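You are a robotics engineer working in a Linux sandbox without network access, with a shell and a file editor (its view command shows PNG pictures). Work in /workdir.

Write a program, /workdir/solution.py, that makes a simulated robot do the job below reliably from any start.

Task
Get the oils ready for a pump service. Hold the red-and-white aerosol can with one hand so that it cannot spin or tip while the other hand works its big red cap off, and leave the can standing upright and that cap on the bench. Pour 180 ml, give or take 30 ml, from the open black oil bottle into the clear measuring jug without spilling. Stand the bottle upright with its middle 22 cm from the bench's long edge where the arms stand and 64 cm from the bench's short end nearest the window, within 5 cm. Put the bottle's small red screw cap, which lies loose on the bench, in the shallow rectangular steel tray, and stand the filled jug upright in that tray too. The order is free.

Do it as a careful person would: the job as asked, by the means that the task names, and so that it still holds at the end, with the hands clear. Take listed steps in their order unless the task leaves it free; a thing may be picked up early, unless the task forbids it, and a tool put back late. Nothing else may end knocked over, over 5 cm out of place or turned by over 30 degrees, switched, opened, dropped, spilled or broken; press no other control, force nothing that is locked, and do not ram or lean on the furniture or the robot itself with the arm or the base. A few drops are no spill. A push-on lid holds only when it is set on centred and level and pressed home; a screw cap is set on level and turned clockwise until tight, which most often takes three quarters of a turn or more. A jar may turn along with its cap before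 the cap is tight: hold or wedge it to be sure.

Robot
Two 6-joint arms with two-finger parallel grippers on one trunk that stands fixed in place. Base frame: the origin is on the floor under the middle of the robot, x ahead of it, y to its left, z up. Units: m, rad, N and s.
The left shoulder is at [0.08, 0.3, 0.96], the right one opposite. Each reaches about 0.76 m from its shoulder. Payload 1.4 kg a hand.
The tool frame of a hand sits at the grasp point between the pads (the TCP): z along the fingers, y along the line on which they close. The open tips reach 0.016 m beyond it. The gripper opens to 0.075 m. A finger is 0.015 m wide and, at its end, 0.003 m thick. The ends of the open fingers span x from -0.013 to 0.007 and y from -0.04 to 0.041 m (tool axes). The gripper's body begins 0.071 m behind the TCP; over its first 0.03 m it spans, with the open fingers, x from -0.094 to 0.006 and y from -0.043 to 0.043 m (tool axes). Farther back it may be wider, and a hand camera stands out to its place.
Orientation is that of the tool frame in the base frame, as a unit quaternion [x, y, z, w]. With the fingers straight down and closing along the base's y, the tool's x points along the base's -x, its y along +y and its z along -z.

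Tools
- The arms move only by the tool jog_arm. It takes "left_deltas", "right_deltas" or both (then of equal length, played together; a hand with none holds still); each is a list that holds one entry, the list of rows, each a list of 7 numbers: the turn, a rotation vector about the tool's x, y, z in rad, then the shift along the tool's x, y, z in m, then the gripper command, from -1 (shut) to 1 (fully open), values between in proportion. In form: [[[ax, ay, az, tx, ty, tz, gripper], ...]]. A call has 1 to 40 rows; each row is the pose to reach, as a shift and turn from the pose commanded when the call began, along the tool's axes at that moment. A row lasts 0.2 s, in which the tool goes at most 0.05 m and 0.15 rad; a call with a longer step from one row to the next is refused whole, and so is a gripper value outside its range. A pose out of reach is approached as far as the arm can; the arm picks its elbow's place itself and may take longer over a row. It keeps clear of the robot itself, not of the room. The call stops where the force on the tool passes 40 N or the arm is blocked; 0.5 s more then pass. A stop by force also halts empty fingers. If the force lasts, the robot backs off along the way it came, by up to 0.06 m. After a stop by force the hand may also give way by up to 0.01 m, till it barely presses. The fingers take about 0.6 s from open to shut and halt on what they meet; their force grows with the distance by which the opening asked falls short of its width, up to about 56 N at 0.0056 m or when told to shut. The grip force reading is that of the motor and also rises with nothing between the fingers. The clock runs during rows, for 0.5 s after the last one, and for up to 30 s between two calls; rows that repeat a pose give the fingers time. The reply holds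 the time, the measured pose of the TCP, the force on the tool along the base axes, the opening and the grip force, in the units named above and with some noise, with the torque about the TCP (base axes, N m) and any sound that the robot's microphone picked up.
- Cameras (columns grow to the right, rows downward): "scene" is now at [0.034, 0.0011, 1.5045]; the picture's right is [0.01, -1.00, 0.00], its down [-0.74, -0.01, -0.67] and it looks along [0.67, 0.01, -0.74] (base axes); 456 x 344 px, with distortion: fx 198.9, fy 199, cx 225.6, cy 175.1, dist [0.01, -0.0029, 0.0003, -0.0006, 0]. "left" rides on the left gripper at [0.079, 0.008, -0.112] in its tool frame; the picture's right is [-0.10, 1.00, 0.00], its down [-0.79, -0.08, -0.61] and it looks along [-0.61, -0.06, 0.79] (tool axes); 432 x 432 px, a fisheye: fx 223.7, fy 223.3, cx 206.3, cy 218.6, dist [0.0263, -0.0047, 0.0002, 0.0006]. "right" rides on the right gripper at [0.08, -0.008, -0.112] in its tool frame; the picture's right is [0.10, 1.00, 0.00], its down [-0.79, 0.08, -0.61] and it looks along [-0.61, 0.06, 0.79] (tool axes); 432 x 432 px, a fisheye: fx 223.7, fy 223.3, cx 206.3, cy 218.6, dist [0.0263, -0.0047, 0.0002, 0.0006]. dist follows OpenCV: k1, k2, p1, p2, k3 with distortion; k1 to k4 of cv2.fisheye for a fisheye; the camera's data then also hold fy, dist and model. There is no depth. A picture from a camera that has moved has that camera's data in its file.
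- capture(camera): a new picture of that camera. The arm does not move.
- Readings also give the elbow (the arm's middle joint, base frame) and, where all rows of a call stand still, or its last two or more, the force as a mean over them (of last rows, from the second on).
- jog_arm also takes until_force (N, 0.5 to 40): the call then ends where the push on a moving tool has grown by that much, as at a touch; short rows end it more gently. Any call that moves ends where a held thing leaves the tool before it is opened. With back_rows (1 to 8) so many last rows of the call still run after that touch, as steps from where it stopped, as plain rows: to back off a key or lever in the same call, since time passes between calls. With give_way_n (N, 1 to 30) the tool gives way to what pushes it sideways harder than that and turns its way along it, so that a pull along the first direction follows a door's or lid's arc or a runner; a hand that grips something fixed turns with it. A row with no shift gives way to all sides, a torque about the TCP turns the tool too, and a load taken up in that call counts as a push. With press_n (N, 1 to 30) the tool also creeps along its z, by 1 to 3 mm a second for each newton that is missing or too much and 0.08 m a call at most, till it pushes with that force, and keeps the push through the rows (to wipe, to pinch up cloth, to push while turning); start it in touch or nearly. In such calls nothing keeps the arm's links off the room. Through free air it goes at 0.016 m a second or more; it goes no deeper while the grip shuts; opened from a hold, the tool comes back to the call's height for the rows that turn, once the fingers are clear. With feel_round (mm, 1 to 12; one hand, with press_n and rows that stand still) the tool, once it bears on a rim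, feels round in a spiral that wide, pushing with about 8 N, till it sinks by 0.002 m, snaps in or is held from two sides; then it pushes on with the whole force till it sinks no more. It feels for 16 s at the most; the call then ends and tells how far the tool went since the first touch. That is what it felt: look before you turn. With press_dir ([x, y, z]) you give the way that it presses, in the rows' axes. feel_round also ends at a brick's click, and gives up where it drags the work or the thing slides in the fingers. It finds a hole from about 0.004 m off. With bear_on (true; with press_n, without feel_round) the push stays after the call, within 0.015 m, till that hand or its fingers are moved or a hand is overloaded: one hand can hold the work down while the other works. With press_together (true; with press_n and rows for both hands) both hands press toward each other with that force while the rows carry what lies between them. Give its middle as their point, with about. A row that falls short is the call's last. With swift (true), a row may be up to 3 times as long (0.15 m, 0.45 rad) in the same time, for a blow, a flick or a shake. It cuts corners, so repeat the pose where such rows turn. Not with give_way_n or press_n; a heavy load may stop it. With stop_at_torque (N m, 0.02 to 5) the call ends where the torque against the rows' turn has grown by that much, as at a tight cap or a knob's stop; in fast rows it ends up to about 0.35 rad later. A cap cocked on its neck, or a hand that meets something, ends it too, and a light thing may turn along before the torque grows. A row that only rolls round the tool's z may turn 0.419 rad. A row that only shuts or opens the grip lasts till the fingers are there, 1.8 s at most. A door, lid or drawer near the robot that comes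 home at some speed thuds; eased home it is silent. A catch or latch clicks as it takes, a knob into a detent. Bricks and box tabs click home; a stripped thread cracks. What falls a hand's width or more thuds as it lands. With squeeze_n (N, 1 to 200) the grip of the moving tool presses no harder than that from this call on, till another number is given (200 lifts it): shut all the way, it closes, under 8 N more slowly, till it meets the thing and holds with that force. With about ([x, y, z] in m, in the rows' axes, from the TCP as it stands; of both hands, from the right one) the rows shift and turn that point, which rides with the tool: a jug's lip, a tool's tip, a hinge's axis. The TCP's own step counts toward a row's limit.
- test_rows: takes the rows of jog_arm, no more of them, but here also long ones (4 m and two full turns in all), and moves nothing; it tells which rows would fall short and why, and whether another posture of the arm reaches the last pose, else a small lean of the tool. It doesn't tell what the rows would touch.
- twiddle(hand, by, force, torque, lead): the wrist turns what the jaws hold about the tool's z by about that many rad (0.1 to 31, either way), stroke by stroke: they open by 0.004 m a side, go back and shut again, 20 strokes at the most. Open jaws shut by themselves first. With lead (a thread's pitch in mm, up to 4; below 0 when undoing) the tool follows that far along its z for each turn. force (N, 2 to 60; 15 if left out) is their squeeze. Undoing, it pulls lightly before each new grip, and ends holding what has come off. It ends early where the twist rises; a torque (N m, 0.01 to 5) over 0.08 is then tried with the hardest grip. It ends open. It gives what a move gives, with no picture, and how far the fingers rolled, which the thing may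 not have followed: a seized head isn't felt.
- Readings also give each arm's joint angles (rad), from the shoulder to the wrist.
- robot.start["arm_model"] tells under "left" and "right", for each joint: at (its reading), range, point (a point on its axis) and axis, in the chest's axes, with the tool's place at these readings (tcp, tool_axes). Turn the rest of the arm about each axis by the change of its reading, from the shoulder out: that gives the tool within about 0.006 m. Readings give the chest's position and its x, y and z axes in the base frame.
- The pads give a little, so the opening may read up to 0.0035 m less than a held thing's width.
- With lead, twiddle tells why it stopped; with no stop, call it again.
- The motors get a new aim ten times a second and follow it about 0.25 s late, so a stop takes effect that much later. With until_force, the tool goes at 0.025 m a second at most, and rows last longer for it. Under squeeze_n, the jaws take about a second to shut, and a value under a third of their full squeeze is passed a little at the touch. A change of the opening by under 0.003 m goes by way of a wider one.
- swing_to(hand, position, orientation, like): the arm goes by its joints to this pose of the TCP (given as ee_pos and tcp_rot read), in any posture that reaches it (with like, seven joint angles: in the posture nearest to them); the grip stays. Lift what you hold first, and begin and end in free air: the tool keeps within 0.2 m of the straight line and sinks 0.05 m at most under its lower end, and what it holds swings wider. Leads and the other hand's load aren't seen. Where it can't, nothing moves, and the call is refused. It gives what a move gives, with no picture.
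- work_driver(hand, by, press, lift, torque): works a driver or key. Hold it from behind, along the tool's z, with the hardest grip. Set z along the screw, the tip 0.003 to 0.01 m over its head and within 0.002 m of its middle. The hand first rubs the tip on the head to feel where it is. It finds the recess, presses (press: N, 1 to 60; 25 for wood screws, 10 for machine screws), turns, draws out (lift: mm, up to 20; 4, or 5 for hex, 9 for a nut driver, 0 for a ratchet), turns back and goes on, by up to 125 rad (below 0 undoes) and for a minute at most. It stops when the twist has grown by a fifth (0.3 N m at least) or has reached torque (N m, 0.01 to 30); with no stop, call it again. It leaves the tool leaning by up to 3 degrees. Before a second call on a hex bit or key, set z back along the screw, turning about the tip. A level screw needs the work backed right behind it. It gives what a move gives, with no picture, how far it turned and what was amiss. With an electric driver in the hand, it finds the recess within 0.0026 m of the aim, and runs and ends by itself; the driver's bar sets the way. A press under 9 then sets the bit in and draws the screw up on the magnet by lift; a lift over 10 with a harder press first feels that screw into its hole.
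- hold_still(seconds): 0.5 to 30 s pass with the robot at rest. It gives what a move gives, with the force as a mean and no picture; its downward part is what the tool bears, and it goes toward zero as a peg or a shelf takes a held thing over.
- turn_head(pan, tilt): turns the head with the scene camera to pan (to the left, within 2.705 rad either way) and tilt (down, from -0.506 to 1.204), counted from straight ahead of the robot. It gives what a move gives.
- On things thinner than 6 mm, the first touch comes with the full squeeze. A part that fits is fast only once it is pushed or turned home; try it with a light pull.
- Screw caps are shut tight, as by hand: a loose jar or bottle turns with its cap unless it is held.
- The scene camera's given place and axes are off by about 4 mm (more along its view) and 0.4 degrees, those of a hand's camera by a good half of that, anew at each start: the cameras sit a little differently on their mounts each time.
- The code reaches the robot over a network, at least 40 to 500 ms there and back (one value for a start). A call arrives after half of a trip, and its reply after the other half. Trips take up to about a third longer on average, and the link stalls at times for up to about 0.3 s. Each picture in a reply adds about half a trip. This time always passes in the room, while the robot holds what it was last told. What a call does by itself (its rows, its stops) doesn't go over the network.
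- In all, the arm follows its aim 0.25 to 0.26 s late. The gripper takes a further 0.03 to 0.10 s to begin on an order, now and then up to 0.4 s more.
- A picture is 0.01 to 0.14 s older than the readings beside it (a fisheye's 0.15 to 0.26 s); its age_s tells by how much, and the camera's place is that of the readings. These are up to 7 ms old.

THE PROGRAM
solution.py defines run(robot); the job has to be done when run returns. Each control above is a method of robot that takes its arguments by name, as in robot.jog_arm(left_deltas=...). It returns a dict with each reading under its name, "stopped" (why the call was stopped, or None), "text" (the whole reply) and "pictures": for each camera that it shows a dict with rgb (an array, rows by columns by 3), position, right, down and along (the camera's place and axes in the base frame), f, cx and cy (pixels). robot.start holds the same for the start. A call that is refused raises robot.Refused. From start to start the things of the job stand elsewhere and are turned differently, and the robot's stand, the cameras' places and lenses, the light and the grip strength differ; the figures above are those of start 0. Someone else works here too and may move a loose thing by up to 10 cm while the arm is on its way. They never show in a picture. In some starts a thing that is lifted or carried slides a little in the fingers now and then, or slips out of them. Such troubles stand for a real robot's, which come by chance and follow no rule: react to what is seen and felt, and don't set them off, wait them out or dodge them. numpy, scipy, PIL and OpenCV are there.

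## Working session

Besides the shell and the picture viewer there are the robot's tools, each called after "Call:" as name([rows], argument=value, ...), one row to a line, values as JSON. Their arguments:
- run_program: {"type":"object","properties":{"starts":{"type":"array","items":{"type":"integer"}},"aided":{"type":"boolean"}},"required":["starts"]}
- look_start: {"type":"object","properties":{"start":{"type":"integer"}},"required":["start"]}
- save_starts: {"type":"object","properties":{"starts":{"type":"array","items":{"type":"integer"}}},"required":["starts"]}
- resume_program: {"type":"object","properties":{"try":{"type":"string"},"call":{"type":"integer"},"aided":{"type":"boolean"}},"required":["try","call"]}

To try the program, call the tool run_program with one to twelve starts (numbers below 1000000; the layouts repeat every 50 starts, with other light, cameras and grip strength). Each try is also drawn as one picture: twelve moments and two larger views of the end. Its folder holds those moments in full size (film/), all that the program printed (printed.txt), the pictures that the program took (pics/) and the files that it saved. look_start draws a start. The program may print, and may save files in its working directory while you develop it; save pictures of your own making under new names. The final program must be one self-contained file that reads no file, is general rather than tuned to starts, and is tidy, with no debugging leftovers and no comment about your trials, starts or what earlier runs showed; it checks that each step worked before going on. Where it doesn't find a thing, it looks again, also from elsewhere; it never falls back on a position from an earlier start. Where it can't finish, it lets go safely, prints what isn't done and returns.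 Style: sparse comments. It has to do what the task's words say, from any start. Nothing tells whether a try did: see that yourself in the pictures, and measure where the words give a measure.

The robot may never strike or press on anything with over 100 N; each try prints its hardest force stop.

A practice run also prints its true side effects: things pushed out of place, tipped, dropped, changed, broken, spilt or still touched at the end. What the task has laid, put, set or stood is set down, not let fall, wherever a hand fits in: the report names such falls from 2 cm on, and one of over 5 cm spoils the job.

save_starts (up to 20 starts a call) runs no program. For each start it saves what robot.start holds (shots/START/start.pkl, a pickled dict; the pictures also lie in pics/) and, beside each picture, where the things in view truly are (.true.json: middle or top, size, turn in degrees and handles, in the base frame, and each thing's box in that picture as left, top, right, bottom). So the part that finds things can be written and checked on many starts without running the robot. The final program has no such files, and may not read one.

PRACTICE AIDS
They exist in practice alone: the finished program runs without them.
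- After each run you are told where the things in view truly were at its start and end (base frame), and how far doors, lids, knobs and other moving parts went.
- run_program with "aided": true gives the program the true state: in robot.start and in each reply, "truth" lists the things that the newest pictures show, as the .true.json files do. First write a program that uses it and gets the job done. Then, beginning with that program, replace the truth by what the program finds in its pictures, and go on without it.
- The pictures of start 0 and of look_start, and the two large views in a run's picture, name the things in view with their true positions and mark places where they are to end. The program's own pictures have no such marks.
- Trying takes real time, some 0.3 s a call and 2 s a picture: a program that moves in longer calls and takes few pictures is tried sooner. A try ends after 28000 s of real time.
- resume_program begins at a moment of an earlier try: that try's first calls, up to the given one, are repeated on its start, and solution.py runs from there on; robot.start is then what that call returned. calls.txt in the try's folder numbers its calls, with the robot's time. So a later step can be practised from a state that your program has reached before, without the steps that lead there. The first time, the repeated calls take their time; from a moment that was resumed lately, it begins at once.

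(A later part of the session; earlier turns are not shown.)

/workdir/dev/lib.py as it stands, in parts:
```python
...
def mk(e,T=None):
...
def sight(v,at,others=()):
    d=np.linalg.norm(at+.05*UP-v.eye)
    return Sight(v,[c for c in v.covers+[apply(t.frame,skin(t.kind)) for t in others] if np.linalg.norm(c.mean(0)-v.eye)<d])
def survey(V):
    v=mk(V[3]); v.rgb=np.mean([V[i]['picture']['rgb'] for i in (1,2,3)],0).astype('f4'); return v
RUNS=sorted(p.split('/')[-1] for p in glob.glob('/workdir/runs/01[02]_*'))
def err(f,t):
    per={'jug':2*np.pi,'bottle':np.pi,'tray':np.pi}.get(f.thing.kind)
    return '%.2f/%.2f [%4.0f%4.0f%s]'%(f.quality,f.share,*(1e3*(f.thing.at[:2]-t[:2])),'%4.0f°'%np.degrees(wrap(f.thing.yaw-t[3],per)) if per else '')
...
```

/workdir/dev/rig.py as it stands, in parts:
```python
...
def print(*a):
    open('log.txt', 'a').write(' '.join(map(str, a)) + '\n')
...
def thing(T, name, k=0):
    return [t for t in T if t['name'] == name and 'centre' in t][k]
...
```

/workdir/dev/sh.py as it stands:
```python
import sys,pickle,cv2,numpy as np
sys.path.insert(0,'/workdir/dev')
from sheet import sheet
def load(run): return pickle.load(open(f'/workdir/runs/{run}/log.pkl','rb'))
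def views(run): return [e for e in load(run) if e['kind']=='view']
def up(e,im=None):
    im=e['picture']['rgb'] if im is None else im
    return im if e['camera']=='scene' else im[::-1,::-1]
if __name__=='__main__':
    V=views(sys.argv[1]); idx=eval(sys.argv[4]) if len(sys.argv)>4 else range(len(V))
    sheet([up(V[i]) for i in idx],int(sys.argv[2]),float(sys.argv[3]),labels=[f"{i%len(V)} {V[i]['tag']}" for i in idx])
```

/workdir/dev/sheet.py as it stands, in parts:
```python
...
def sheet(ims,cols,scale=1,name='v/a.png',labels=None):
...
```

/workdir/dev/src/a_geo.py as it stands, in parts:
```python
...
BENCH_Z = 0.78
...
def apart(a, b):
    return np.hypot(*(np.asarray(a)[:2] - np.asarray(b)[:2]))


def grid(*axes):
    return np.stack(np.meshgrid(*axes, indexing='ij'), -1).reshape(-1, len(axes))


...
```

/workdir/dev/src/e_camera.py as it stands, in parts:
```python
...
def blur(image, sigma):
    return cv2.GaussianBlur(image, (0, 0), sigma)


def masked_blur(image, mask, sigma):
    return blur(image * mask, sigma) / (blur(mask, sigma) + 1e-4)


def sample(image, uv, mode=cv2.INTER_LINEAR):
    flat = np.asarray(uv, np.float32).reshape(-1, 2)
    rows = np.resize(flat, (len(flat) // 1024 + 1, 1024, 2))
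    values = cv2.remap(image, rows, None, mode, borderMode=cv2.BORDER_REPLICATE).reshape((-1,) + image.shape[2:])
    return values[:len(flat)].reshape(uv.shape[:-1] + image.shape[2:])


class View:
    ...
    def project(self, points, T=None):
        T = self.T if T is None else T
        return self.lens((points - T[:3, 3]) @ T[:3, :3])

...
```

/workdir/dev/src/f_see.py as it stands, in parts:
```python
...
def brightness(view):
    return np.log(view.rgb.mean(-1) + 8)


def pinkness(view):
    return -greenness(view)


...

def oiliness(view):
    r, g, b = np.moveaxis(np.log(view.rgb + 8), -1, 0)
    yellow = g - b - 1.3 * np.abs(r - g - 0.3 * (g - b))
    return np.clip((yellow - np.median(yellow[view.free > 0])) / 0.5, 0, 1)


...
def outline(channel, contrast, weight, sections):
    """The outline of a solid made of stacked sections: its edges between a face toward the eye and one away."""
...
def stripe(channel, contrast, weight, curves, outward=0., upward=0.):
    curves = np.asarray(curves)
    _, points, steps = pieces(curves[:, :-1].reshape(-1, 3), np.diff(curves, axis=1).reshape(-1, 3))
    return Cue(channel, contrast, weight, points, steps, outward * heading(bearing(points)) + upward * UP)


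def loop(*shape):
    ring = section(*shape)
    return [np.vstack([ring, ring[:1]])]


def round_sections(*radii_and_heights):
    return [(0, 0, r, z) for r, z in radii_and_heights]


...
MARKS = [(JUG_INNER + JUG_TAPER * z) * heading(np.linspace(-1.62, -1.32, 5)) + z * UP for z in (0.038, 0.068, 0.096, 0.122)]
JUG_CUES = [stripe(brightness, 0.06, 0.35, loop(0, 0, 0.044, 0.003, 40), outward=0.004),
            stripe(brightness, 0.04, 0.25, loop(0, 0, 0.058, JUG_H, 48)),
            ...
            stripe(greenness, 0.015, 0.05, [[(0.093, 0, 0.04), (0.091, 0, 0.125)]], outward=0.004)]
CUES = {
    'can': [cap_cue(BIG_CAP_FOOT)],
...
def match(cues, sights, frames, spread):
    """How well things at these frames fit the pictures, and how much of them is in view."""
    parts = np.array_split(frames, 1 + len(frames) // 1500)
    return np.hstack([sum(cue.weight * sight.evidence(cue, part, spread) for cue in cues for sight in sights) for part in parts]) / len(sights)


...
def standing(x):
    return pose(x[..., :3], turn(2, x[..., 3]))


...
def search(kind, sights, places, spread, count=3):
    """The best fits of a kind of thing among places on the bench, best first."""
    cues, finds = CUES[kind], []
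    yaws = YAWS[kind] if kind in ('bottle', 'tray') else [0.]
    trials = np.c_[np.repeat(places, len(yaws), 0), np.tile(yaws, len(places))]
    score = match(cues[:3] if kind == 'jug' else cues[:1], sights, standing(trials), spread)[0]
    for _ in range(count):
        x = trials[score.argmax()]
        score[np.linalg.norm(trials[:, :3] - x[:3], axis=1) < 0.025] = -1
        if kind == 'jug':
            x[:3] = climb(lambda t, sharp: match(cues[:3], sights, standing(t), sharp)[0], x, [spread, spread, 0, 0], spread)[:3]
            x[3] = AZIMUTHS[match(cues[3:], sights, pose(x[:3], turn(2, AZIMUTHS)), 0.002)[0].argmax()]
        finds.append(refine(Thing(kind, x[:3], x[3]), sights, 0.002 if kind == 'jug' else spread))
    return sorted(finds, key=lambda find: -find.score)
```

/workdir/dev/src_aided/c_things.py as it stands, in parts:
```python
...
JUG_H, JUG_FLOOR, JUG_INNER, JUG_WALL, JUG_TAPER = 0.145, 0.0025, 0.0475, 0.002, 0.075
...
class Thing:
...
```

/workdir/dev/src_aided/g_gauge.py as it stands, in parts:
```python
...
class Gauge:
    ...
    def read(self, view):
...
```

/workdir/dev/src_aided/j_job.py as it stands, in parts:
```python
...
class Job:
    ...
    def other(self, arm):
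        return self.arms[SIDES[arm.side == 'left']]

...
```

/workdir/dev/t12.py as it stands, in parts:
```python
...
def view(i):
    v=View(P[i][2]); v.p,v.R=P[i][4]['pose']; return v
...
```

```bash
cd /workdir && python - <<'E'
p='dev/src/f_see.py'; s=open(p).read()
a=s.index("def pinkness"); b=s.index("def oiliness")
s=s[:a]+'''def against_clutter(view, image, floor, share):
    """The fine detail of an image, and a scale that grows where there is much of it."""
    detail = image - masked_blur(image, view.free, 4)
    return detail, np.sqrt(floor ** 2 + share * blur(detail ** 2, 5))


def sheen(view):
    return np.divide(*against_clutter(view, brightness(view), 0.04, 4))


def pinkness(view):
    r, g, b = np.moveaxis(np.log(view.rgb + 8), -1, 0)
    return np.divide(*against_clutter(view, r - g - 0.5 * (g - b), 0.015, 2))


def greenness(view):
    """The green tint that is left once the picture's colour cast is taken out."""
    r, g, b = np.moveaxis(np.log(view.rgb + 8), -1, 0)
    green, terms = g - (r + b) / 2, np.stack([np.ones_like(g), r - b, (r - b) ** 2, g], -1)
    use = lit = (view.free > 0) & (g > 4) & (g < 5.4)
    for _ in range(3):
        tint = np.clip(green - terms @ np.linalg.lstsq(terms[use], green[use], rcond=None)[0], -0.06, 0.06)
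        use = lit & (np.abs(tint) < 0.03)
    return tint / against_clutter(view, blur(tint, 1), 0.01, 3)[1]


'''+s[b:]
a=s.index("JUG_CUES = "); b=s.index("CUES = {")
s=s[:a]+'''JUG_CUES = [stripe(sheen, 0.6, 0.3, loop(0, 0, 0.044, 0.003, 40), outward=0.004),
            outline(greenness, 0.7, 0.22, round_sections((0.049, 0), (0.06, JUG_H))),
            stripe(sheen, 0.5, 0.12, loop(0, 0, 0.058, JUG_H, 48)),
            stripe(brightness, 0.06, 0.13, loop(0, 0, 0.044, 0.003, 40), outward=0.004),
            outline(sheen, -0.5, 0.08, round_sections((0.045, 0.01), (0.055, 0.14))),
            stripe(pinkness, 0.8, 0.12, MARKS, upward=0.002),
            stripe(greenness, 0.7, 0.03, [[(0.093, 0, 0.04), (0.091, 0, 0.125)]], outward=0.004)]
'''+s[b:]
s=s.replace("cues[:3], sights, standing(t)","cues[:5], sights, standing(t)").replace("match(cues[3:], sights","match(cues[5:], sights")
open(p,'w').write(s)
E
cat > dev/t32.py <<'E'
exec(open('/workdir/dev/lib.py').read())
for run in RUNS[2:][int(sys.argv[1])::2]:
    V=views(run); out=[]
    for i in (3,5,6,11,12):
        e=V[i]; v=survey(V) if i==3 else mk(e); t=e['truth']['jug']; at=np.r_[t[:2],BENCH_Z]; t0=time.time()
        s=sight(v,at,[Thing(k,a,y) for n,(k,a,y) in V[4]['things'].items() if n not in ('jug','tray')])
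        a=np.arange(-.12,.121,.004); P=at+grid(a,a,[0])+.0013
        if i==3: P=grid(e['truth']['edge']+np.arange(.04,.42,.004),np.arange(-.6,.6,.004),[BENCH_Z])
        F=search('jug',[s],P,.002); other=[f for f in F if apart(f.thing.at,F[0].thing.at)>.02]
        out.append(f"{err(F[0],t)} {other[0].quality if other else 0:.2f} {time.time()-t0:.0f}s")
    print(run[-2:],' | '.join(out),flush=True)
E
export OMP_NUM_THREADS=1 OPENBLAS_NUM_THREADS=1; python dev/t32.py 0 & python dev/t32.py 1; wait
```

```text
53 0.46/1.00 [  -9   3  -2°] 0.42 2s | 0.53/0.91 [   5   1 -37°] 0.17 1s | 0.58/0.90 [   1   5  -2°] 0.22 1s | 0.52/0.92 [   5   3   0°] 0.20 1s | 0.50/0.93 [   6   2 -89°] 0.18 1s
52 0.56/1.00 [   7   2  -0°] 0.23 2s | 0.51/0.81 [  12   1 141°] 0.20 1s | 0.56/0.75 [  11   1  -5°] 0.20 1s | 0.56/0.94 [  12   0  -0°] 0.22 1s | 0.50/0.89 [  15  -0   0°] 0.22 1s
54 0.51/1.00 [  -4   2 -82°] 0.33 2s | 0.53/0.89 [  -4   2  77°] 0.19 1s | 0.53/0.93 [  -5  -2  -5°] 0.18 1s | 0.54/0.95 [  -3  -3  -1°] 0.22 1s | 0.45/0.96 [   0   1  56°] 0.18 1s
55 0.51/1.00 [   2  -3  -2°] 0.39 2s | 0.58/0.87 [  -3  -4  -5°] 0.16 1s | 0.52/0.91 [  -5  -3  -4°] 0.23 1s | 0.43/0.96 [  -2  -0   6°] 0.18 1s | 0.44/0.95 [   0   5  -5°] 0.18 1s
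56 0.45/1.00 [   4   1   3°] 0.39 2s | 0.45/0.95 [   4   1   4°] 0.18 1s | 0.46/0.97 [   3   2-145°] 0.15 1s | 0.59/0.95 [   3   1   1°] 0.22 1s | 0.51/0.95 [   3   0   6°] 0.24 1s
57 0.50/1.00 [   2  -6   2°] 0.38 2s | 0.44/0.98 [  -3  -7   3°] 0.21 1s | 0.61/0.90 [  -5  -4  -2°] 0.22 1s | 0.55/0.97 [  -4  -0  -0°] 0.29 1s | 0.44/0.97 [  -5  -5 -82°] 0.18 1s
58 0.45/1.00 [   6   2 -77°] 0.36 2s | 0.36/0.97 [  10  -1 115°] 0.19 1s | 0.48/0.87 [   4  -2-128°] 0.23 1s | 0.56/0.94 [   1  -3   1°] 0.19 1s | 0.48/0.95 [   4   1-113°] 0.21 1s
59 0.42/1.00 [   6   7  -1°] 0.30 2s | 0.53/0.83 [   7   2  -3°] 0.20 1s | 0.50/0.79 [   8   4 -20°] 0.27 1s | 0.42/0.96 [   5   5   3°] 0.21 1s | 0.46/0.94 [   4   0 137°] 0.18 1s
60 0.50/1.00 [  -0  -3  -1°] 0.38 2s | 0.44/0.88 [  -1  -4 160°] 0.23 1s | 0.61/0.98 [  -3  -5  -1°] 0.22 1s | 0.60/0.96 [   1   0   1°] 0.15 1s | 0.32/0.94 [   4   7 -20°] 0.19 1s
61 0.44/1.00 [  -6   3  -2°] 0.31 2s | 0.51/0.85 [ -11   3   1°] 0.18 1s | 0.53/1.00 [ -10   3  -2°] 0.18 1s | 0.49/0.96 [  -8   2  -3°] 0.16 1s | 0.52/0.96 [  -8   6  -0°] 0.22 1s
62 0.38/1.00 [ 256 431  19°] 0.37 2s | 0.54/0.94 [   5   2   2°] 0.21 1s | 0.52/0.93 [   6   2  -2°] 0.22 1s | 0.49/0.94 [  10   0  69°] 0.19 1s | 0.63/0.93 [   8   4  -1°] 0.21 1s
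63 0.39/1.00 [ 195 428  29°] 0.36 2s | 0.38/0.99 [  12  -1   4°] 0.15 1s | 0.42/0.94 [   9   1  -2°] 0.21 1s | 0.38/0.95 [   5  -3 -17°] 0.17 1s | 0.46/0.94 [   8  -4-100°] 0.19 1s
```

```bash
cd /workdir && cat > dev/t33.py <<'E'
exec(open('/workdir/dev/lib.py').read())
ims=[]
for run in RUNS[:12]:
    V=views(run); tr=V[3]['truth']; row=[]
    for v,ys in ((survey(V),np.arange(.6,-1.1,-.005)),(mk(V[0]),np.arange(-.55,-1.15,-.005))):
        P=grid(np.arange(1.1,.1,-.005),ys,[BENCH_Z]).reshape(200,len(ys),3); im=sample(v.rgb*v.free[...,None],v.project(P)).astype('u1')
        i=int(round((1.1-tr['edge'])/.005)); j=int(round((ys[0]-tr['end'])/.005)); im[i,:6]=im[i,-6:]=im[:6,j]=im[-6:,j]=(0,255,0); row.append(im)
    ims.append(np.hstack(row))
sheet(ims,3,1.15)
E
python dev/t33.py
```

```text
(no output)
```

View /workdir/v/a.png

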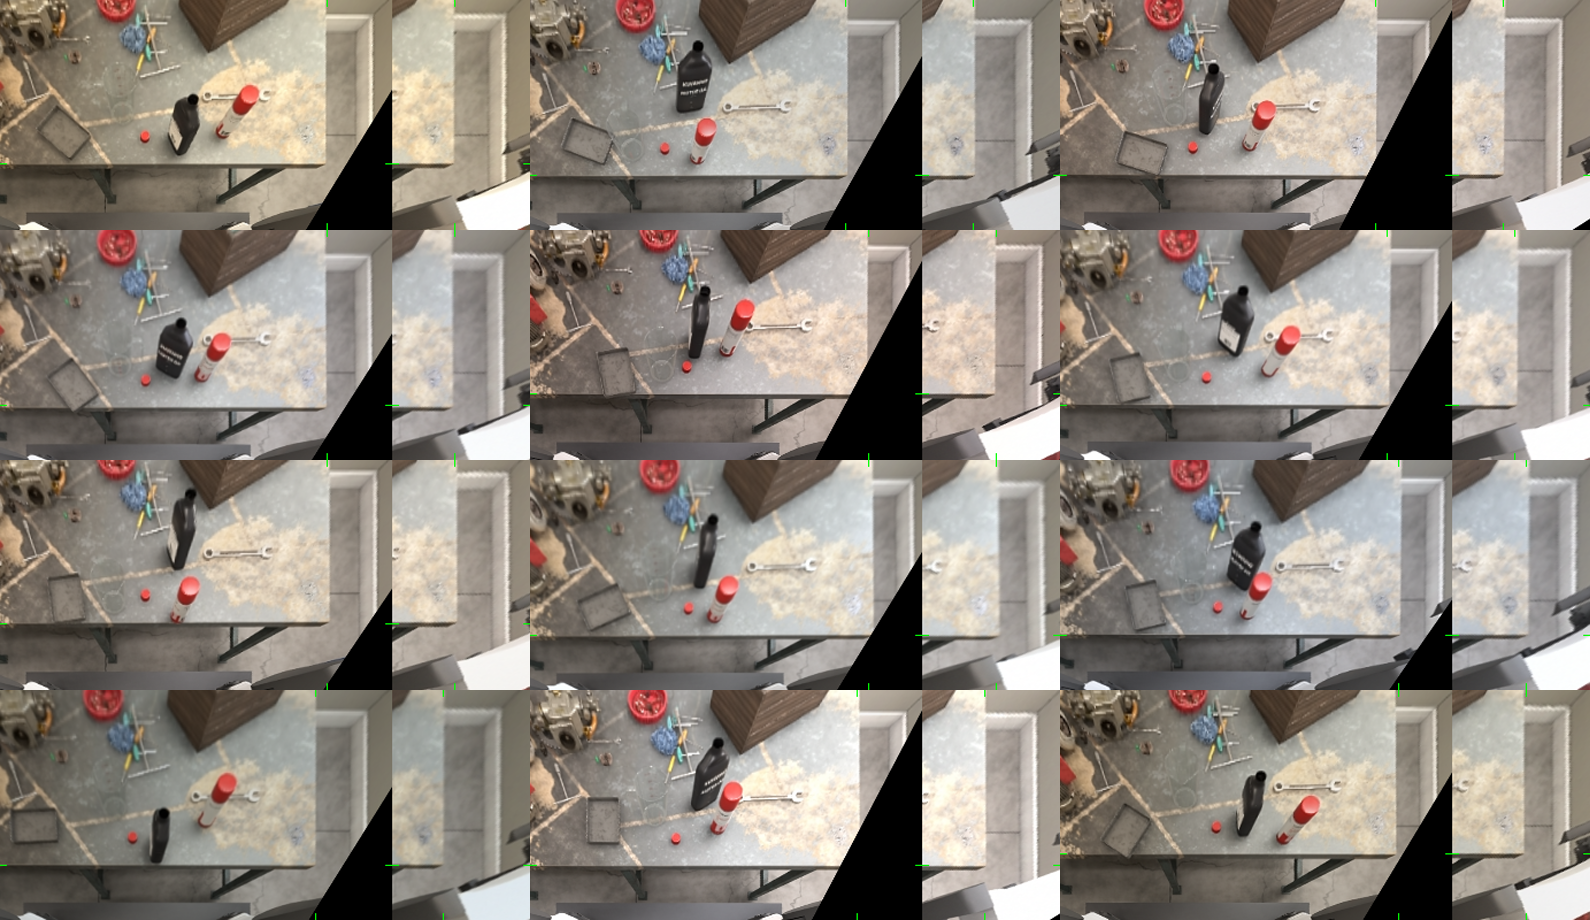

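```bash
cd /workdir; ls; ls dev dev/src; wc -l dev/src/*; cat dev/build.sh
```

```text
dev
pics
runs
shots
solution.py
start0
v
dev:
build.sh
e1.py
e2.py
e3.py
e4.py
e5.py
e6.py
fake.py
geo.py
kin.py
lay.py
lib.py
mk.sh
reg.py
regs.pkl
rig.py
sh.py
sheet.py
src
src_aided
summ.py
t1.py
t10.py
t11.py
t12.py
t13.py
t14.py
t15.py
t16.py
t17.py
t18.py
t19.py
t2.py
t20.py
t21.py
t22.py
t23.py
t24.py
t25.py
t26.py
t27.py
t28.py
t29.py
t3.py
t30.py
t31.py
t32.py
t33.py
t4.py
t5.py
t6.py
t7.py
t8.py
t9.py
tr.py
truemap.pkl
xlib.py

dev/src:
a_geo.py
b_kin.py
c_things.py
d_plan.py
e_camera.py
f_reg.py
f_see.py
g_gauge.py
h_arm.py
j_job.py
k_stub.py
z_debug.py
   95 dev/src/a_geo.py
   99 dev/src/b_kin.py
   99 dev/src/c_things.py
   70 dev/src/d_plan.py
   85 dev/src/e_camera.py
  127 dev/src/f_reg.py
  220 dev/src/f_see.py
   38 dev/src/g_gauge.py
   94 dev/src/h_arm.py
  404 dev/src/j_job.py
  107 dev/src/k_stub.py
   52 dev/src/z_debug.py
 1490 total
#!/bin/bash
cd /workdir
if [ "$1" = final ]; then cat $(ls dev/src/[a-y]_*.py) | grep -v '#D$' > solution.py; else cat dev/src/[a-z]_*.py > solution.py; fi
python -m py_compile solution.py && rm -rf __pycache__
```

```bash
cd /workdir/dev/src; cat a_geo.py b_kin.py c_things.py
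```

```text
"""Uncaps the aerosol can, pours 180 ml of oil, and puts the bottle, its cap and the jug in their places."""
import itertools
from dataclasses import dataclass, replace

import cv2
import numpy as np
from scipy.spatial import cKDTree
from scipy.spatial.transform import Rotation

BENCH_Z = 0.78
UP = np.array([0., 0., 1.])
SIDES = ('left', 'right')


class Trouble(Exception):
    """A step did not work and may be tried again."""


# ---------------------------------------------------------------- geometry

def rot(v):
    v = np.asarray(v, float)
    return Rotation.from_rotvec(v.reshape(-1, 3)).as_matrix().reshape(v.shape + (3,))


def rotvec(R):
    return Rotation.from_matrix(R.reshape(-1, 3, 3)).as_rotvec().reshape(R.shape[:-1])


def turn(axis, angle):
    return rot(np.multiply.outer(angle, np.eye(3)[axis]))


def dot(a, b):
    return np.einsum('...i,...i', a, b)


def heading(angle):
    return np.stack([np.cos(angle), np.sin(angle), np.zeros_like(angle)], -1)


def bearing(v):
    return np.arctan2(v[..., 1], v[..., 0])


def wrap(angle, period=2 * np.pi):
    return (angle + period / 2) % period - period / 2


def apart(a, b):
    return np.hypot(*(np.asarray(a)[:2] - np.asarray(b)[:2]))


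def grid(*axes):
    return np.stack(np.meshgrid(*axes, indexing='ij'), -1).reshape(-1, len(axes))


def aimed(azimuth, dip, roll=0.):
    """Tool axes for fingers that point along an azimuth and dip below the horizontal."""
    return turn(2, azimuth) @ turn(1, np.pi / 2 + np.asarray(dip)) @ turn(2, roll)


def pose(p, R):
    p, R = np.asarray(p, float), np.asarray(R)
    T = np.zeros(np.broadcast_shapes(p.shape[:-1], R.shape[:-2]) + (4, 4))
    T[..., :3, :3], T[..., :3, 3], T[..., 3, 3] = R, p, 1
    return T


def moved(T, shift):
    return pose(T[..., :3, 3] + shift, T[..., :3, :3])


def apply(T, points):
    return points @ np.swapaxes(T[..., :3, :3], -1, -2) + T[..., None, :3, 3]


def offset(a, b):
    """Shift and turn from pose a to pose b, in base axes."""
    return np.concatenate([b[..., :3, 3] - a[..., :3, 3], rotvec(b[..., :3, :3] @ np.swapaxes(a[..., :3, :3], -1, -2))], -1)


def nudged(T, d):
    return pose(T[..., :3, 3] + d[..., :3], rot(d[..., 3:]) @ T[..., :3, :3])


def line(a, b, step=0.02, swing=0.07):
    d = offset(a, b)
    n = int(max(np.linalg.norm(d[:3]) / step, np.linalg.norm(d[3:]) / swing)) + 1
    return nudged(a, np.outer(np.arange(1, n + 1) / n, d))


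def lines(*poses):
    return np.concatenate([poses[0][None]] + [line(a, b) for a, b in zip(poses, poses[1:])])


# ---------------------------------------------------------------- the arms

UPPER, FORE, KINK, WRIST = 0.264, 0.2522, 0.240, 0.0736
TCP_FROM_WRIST = np.array([0.044, 0., 0.167])
BASE = {'left': np.array([0.06, 0.3, 0.96]), 'right': np.array([0.06, -0.3, 0.96])}
LOW = np.array([-2.58, -1.53, 0.245, -1.535, -1.535, -2.059])
HIGH = np.array([2.58, 2.05, 3.05, 1.535, 1.535, 2.059])
STIFFNESS = np.array([80, 80, 80, 20, 10, 10])
OPEN = 0.075


def chain(side, q):
    """The joints' places and axes, and the tool's pose."""
    A = turn(2, q[..., 0])
    upper, fore, B = (A @ turn(1, a) for a in (q[..., 1], q[..., 1] + q[..., 2] - KINK, q[..., 1:4].sum(-1)))
    shoulder = BASE[side] + 0.02 * A[..., 0]
    elbow = shoulder + UPPER * upper[..., 2]
    pitch = elbow + FORE * fore[..., 2]
    wrist = pitch + WRIST * B[..., 2]
    R = B @ turn(0, q[..., 4]) @ turn(2, q[..., 5])
    places = np.stack([BASE[side] + 0 * wrist, shoulder, elbow, pitch, wrist, wrist], -2)
    axes = np.stack([A[..., 2], A[..., 1], A[..., 1], A[..., 1], B[..., 0], R[..., 2]], -2)
    return places, axes, pose(wrist + R @ TCP_FROM_WRIST, R)


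def fk(side, q):
    return chain(side, np.asarray(q, float))[2]


def ik(side, T):
    """Joint angles for tool poses; out of reach, the elbow comes out beyond its range."""
    R = T[..., :3, :3]
    wrist = T[..., :3, 3] - R @ TCP_FROM_WRIST - BASE[side]
    swing = bearing(wrist)
    M = turn(2, -swing) @ R
    yaw = -np.arcsin(np.clip(M[..., 1, 2], -1, 1))
    pitch = wrap(np.arctan2(M[..., 0, 2], M[..., 2, 2]) - 2) + 2
    N = turn(0, -yaw) @ turn(1, -pitch) @ M
    r = np.hypot(wrist[..., 0], wrist[..., 1]) - 0.02 - WRIST * np.sin(pitch)
    h = wrist[..., 2] - WRIST * np.cos(pitch)
    c = np.clip((r * r + h * h - UPPER ** 2 - FORE ** 2) / (2 * UPPER * FORE), -1, 1)
    bend = np.arccos(c)
    shoulder = np.arctan2(r, h) - np.arctan2(FORE * np.sin(bend), UPPER + FORE * c)
    return np.stack([swing, shoulder, bend + KINK, pitch - shoulder - bend - KINK, yaw, bearing(N[..., 0])], -1)


def slack(q):
    """How far the nearest joint is from the end of its useful range."""
    return np.minimum(q - LOW - [0, 0, 0.25, 0, 0, 0], HIGH - q).min(-1)


def sag(side, q, point):
    """How far the joints yield to each newton that hangs at a point."""
    places, axes, _ = chain(side, q)
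    return -np.cross(axes, point[..., None, :] - places)[..., 2] / STIFFNESS


def finger(width, sign):
    rows = ((0.014, -0.008, 0.003), (0., -0.019, 0.007), (-0.02, -0.037, 0.012), (-0.04, -0.055, 0.018), (-0.055, -0.093, 0.024), (-0.071, -0.094, 0.024))
    return np.array([(x, sign * (width / 2 + y), z) for z, top, thick in rows
                     for x in np.linspace(0.007, top, 2 + int(-top / 0.022)) for y in (0, thick)])


def palm(width):
    half = max(0.043, width / 2 + 0.024)
    return grid(np.linspace(-0.094, 0.008, 5), np.linspace(-half, half, 5), [-0.071, -0.105])


def hand_balls(width):
    """Spheres (x, y, z, radius) in the tool frame that outline a hand and its camera."""
    points = np.vstack([finger(width, 1), finger(width, -1), palm(width)])
    balls = [(-0.044, 0, -0.13, 0.031), (-0.044, 0, -0.17, 0.033), (0.08, 0, -0.123, 0.021), (0.035, 0, -0.125, 0.02), (0, 0, -0.125, 0.02)]
    return np.vstack([np.c_[points, np.zeros(len(points))], balls])


def arm_balls(side, q, hand):
    """Centres and radii of spheres that outline the arm, with the given ones on its tool."""
    places, axes, T = chain(side, q)
    shoulder, elbow, pitch, wrist = (places[..., i, :] for i in (1, 2, 3, 4))
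    knee = pitch - 0.245 * (turn(2, q[..., 0]) @ turn(1, q[..., 1] + q[..., 2]))[..., 2]
    back = -axes[..., 4, :]
    links = [shoulder + (elbow - shoulder) * t for t in (0.4, 0.7, 1)] + [knee + (pitch - knee) * t for t in (0.05, 0.3, 0.5, 0.68, 0.85, 1)]
    links += [wrist + 0.06 * back, pitch + 0.045 * back]
    return np.concatenate([np.stack(links, -2), apply(T, hand[:, :3])], -2), np.r_[[0.055] * 5, [0.042] * 6, hand[:, 3]]



def hand_solids(width):
    """Convex parts of a hand, in the tool frame, as its own camera sees them."""
    body = grid([-0.15, -0.01], [-0.035, 0.035], [-0.1, -0.2])
    return [finger(width, 1), finger(width, -1), palm(width), body]


def arm_solids(side, q, width):
    centres, radii = arm_balls(side, q, hand_balls(width)[-5:])
    corners = grid(*[[-1, 0, 1]] * 3)[np.arange(27) != 13]
    corners = 1.15 * corners / np.linalg.norm(corners, axis=1, keepdims=True)
    return list(centres[:, None] + radii[:, None, None] * corners) + [apply(fk(side, q), part) for part in hand_solids(width)[:3]]

# ---------------------------------------------------------------- the things

CAN_R, CAN_TOP, BIG_CAP_FOOT, BIG_CAP_H = 0.033, 0.161, 0.130, 0.046
JUG_H, JUG_FLOOR, JUG_INNER, JUG_WALL, JUG_TAPER = 0.145, 0.0025, 0.0475, 0.002, 0.075
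TRAY_X, TRAY_Y, TRAY_H, TRAY_FLOOR = 0.092, 0.065, 0.022, 0.002
MOUTH = 0.218

# Upright blocks with rounded corners: x, y, half length, half width, corner radius, bottom, top.
BLOCKS = {kind: np.array(blocks, float) for kind, blocks in {
    'can': [(0, 0, 0, 0, CAN_R, 0, BIG_CAP_FOOT + BIG_CAP_H)],
    'open can': [(0, 0, 0, 0, CAN_R, 0, CAN_TOP)],
    'big cap': [(0, 0, 0, 0, CAN_R, 0, BIG_CAP_H)],
    'small cap': [(0, 0, 0, 0, 0.02, 0, 0.022)],
    'bottle': [(0, 0, 0.0485, 0.019, 0.01, 0, 0.168), (0, 0, 0.028, 0.014, 0.01, 0.168, 0.192), (0, 0, 0, 0, 0.017, 0.192, 0.223)],
    'jug': [(0, 0, 0, 0, 0.052, 0, 0.035), (0, 0, 0, 0, 0.061, 0.035, JUG_H), (0.08, 0, 0.021, 0.01, 0, 0.03, 0.14), (-0.058, 0, 0, 0, 0.014, 0.125, JUG_H)],
    'tray': [(x, 0, 0, TRAY_Y, 0.003, 0, TRAY_H) for x in (-TRAY_X, TRAY_X)] + [(0, y, TRAY_X, 0, 0.003, 0, TRAY_H) for y in (-TRAY_Y, TRAY_Y)],
    'clutter': [(1, 0, 1, 2, 0, 0, 0.14)],
}.items()}


def section(half_x, half_y, radius, z, n=24):
    u = heading((np.arange(n) + 0.5) * 2 * np.pi / n)
    return np.sign(u) * [half_x, half_y, 0] + radius * u + z * UP


def skin(kind):
    """Points on the surface of a thing, in its own frame."""
    rings = [section(hx, hy, r, z, 12) + [x, y, 0] for x, y, hx, hy, r, z0, z1 in BLOCKS[kind]
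             for z in np.linspace(z0, z1, 2 + int((z1 - z0) / 0.045))]
    sides = [(ring + np.roll(ring, 1, 0))[::3] / 2 for ring in rings]
    return np.vstack(rings + sides + [rings[0] / 2])


@dataclass
class Thing:
    kind: str
    at: np.ndarray
    yaw: float = 0.

    @property
    def frame(self):
        return pose(self.at, turn(2, self.yaw))

    def gap(self, points):
        local, blocks = (points - self.at) @ turn(2, self.yaw), BLOCKS[self.kind]
        dx, dy = (np.abs(local[..., i, None] - blocks[:, i]) - blocks[:, i + 2] for i in (0, 1))
        flat = np.hypot(np.maximum(dx, 0), np.maximum(dy, 0)) + np.minimum(np.maximum(dx, dy), 0) - blocks[:, 4]
        high = local[..., 2, None] - blocks[:, 6]
        return (np.hypot(np.maximum(flat, 0), np.maximum(high, 0)) + np.minimum(np.maximum(flat, high), 0)).min(-1)


@dataclass
class Grips:
    """Ways to take one kind of thing: tool poses in its frame, and the level or downward ways in to them."""
    poses: np.ndarray
    ways: np.ndarray
    merit: np.ndarray
    opening: float
    width: float


AZIMUTHS = np.arange(48) * np.pi / 24


def camera_drop(dip):
    return 0.098 * np.cos(dip) - 0.11 * np.sin(dip)


def can_grips():
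    azimuth, dip = grid(AZIMUTHS, [0.14, 0.22, 0.3]).T
    p = np.outer(np.maximum(camera_drop(dip) + 0.021, 0.085), UP) - 0.003 * heading(azimuth)
    return Grips(pose(p, aimed(azimuth, dip)), 0.1 * heading(azimuth), -0.04 * dip, OPEN, 0.065)


def bottle_grips():
    azimuth, dip = grid([0, np.pi], [0.15, 0.25, 0.35, 0.45]).T
    p = np.outer(np.maximum(camera_drop(dip) + 0.032, 0.09), UP) - (0.003 + 0.045 * dip[:, None]) * heading(azimuth)
    return Grips(pose(p, aimed(azimuth, dip)), 0.1 * heading(azimuth), -0.02 * dip, OPEN, 0.057)


def neck_grips():
    azimuth, dip = grid(AZIMUTHS, [0.35, 0.55, 0.75]).T
    return Grips(pose(0.215 * UP - 0.003 * heading(azimuth), aimed(azimuth, dip)), 0.06 * heading(azimuth) - 0.04 * UP, 0 * dip, 0.065, 0.032)


def small_cap_grips():
    azimuth, dip = grid(AZIMUTHS, [0.85, 1.05, 1.25]).T
    return Grips(pose(0.02 * UP - 0.005 * heading(azimuth), aimed(azimuth, dip)), 0.015 * heading(azimuth) - 0.07 * UP, 0 * dip, 0.065, 0.039)


def jug_grips():
    """Pinches on the wall, away from the handle and the spout."""
    azimuth, dip, side = grid(AZIMUTHS[np.abs(np.cos(AZIMUTHS)) > 0.7], [0.75, 0.95], [-1, 1]).T
    height = JUG_H - 0.018
    p = (JUG_INNER + JUG_WALL / 2 + JUG_TAPER * height) * heading(azimuth + side * np.pi / 2) + height * UP
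    R = turn(2, azimuth) @ turn(0, -side * JUG_TAPER) @ aimed(0., dip)
    return Grips(pose(p, R), np.outer(np.ones_like(dip), -0.075 * UP), -0.02 * np.sin(azimuth) ** 2, 0.04, 0.002)
```

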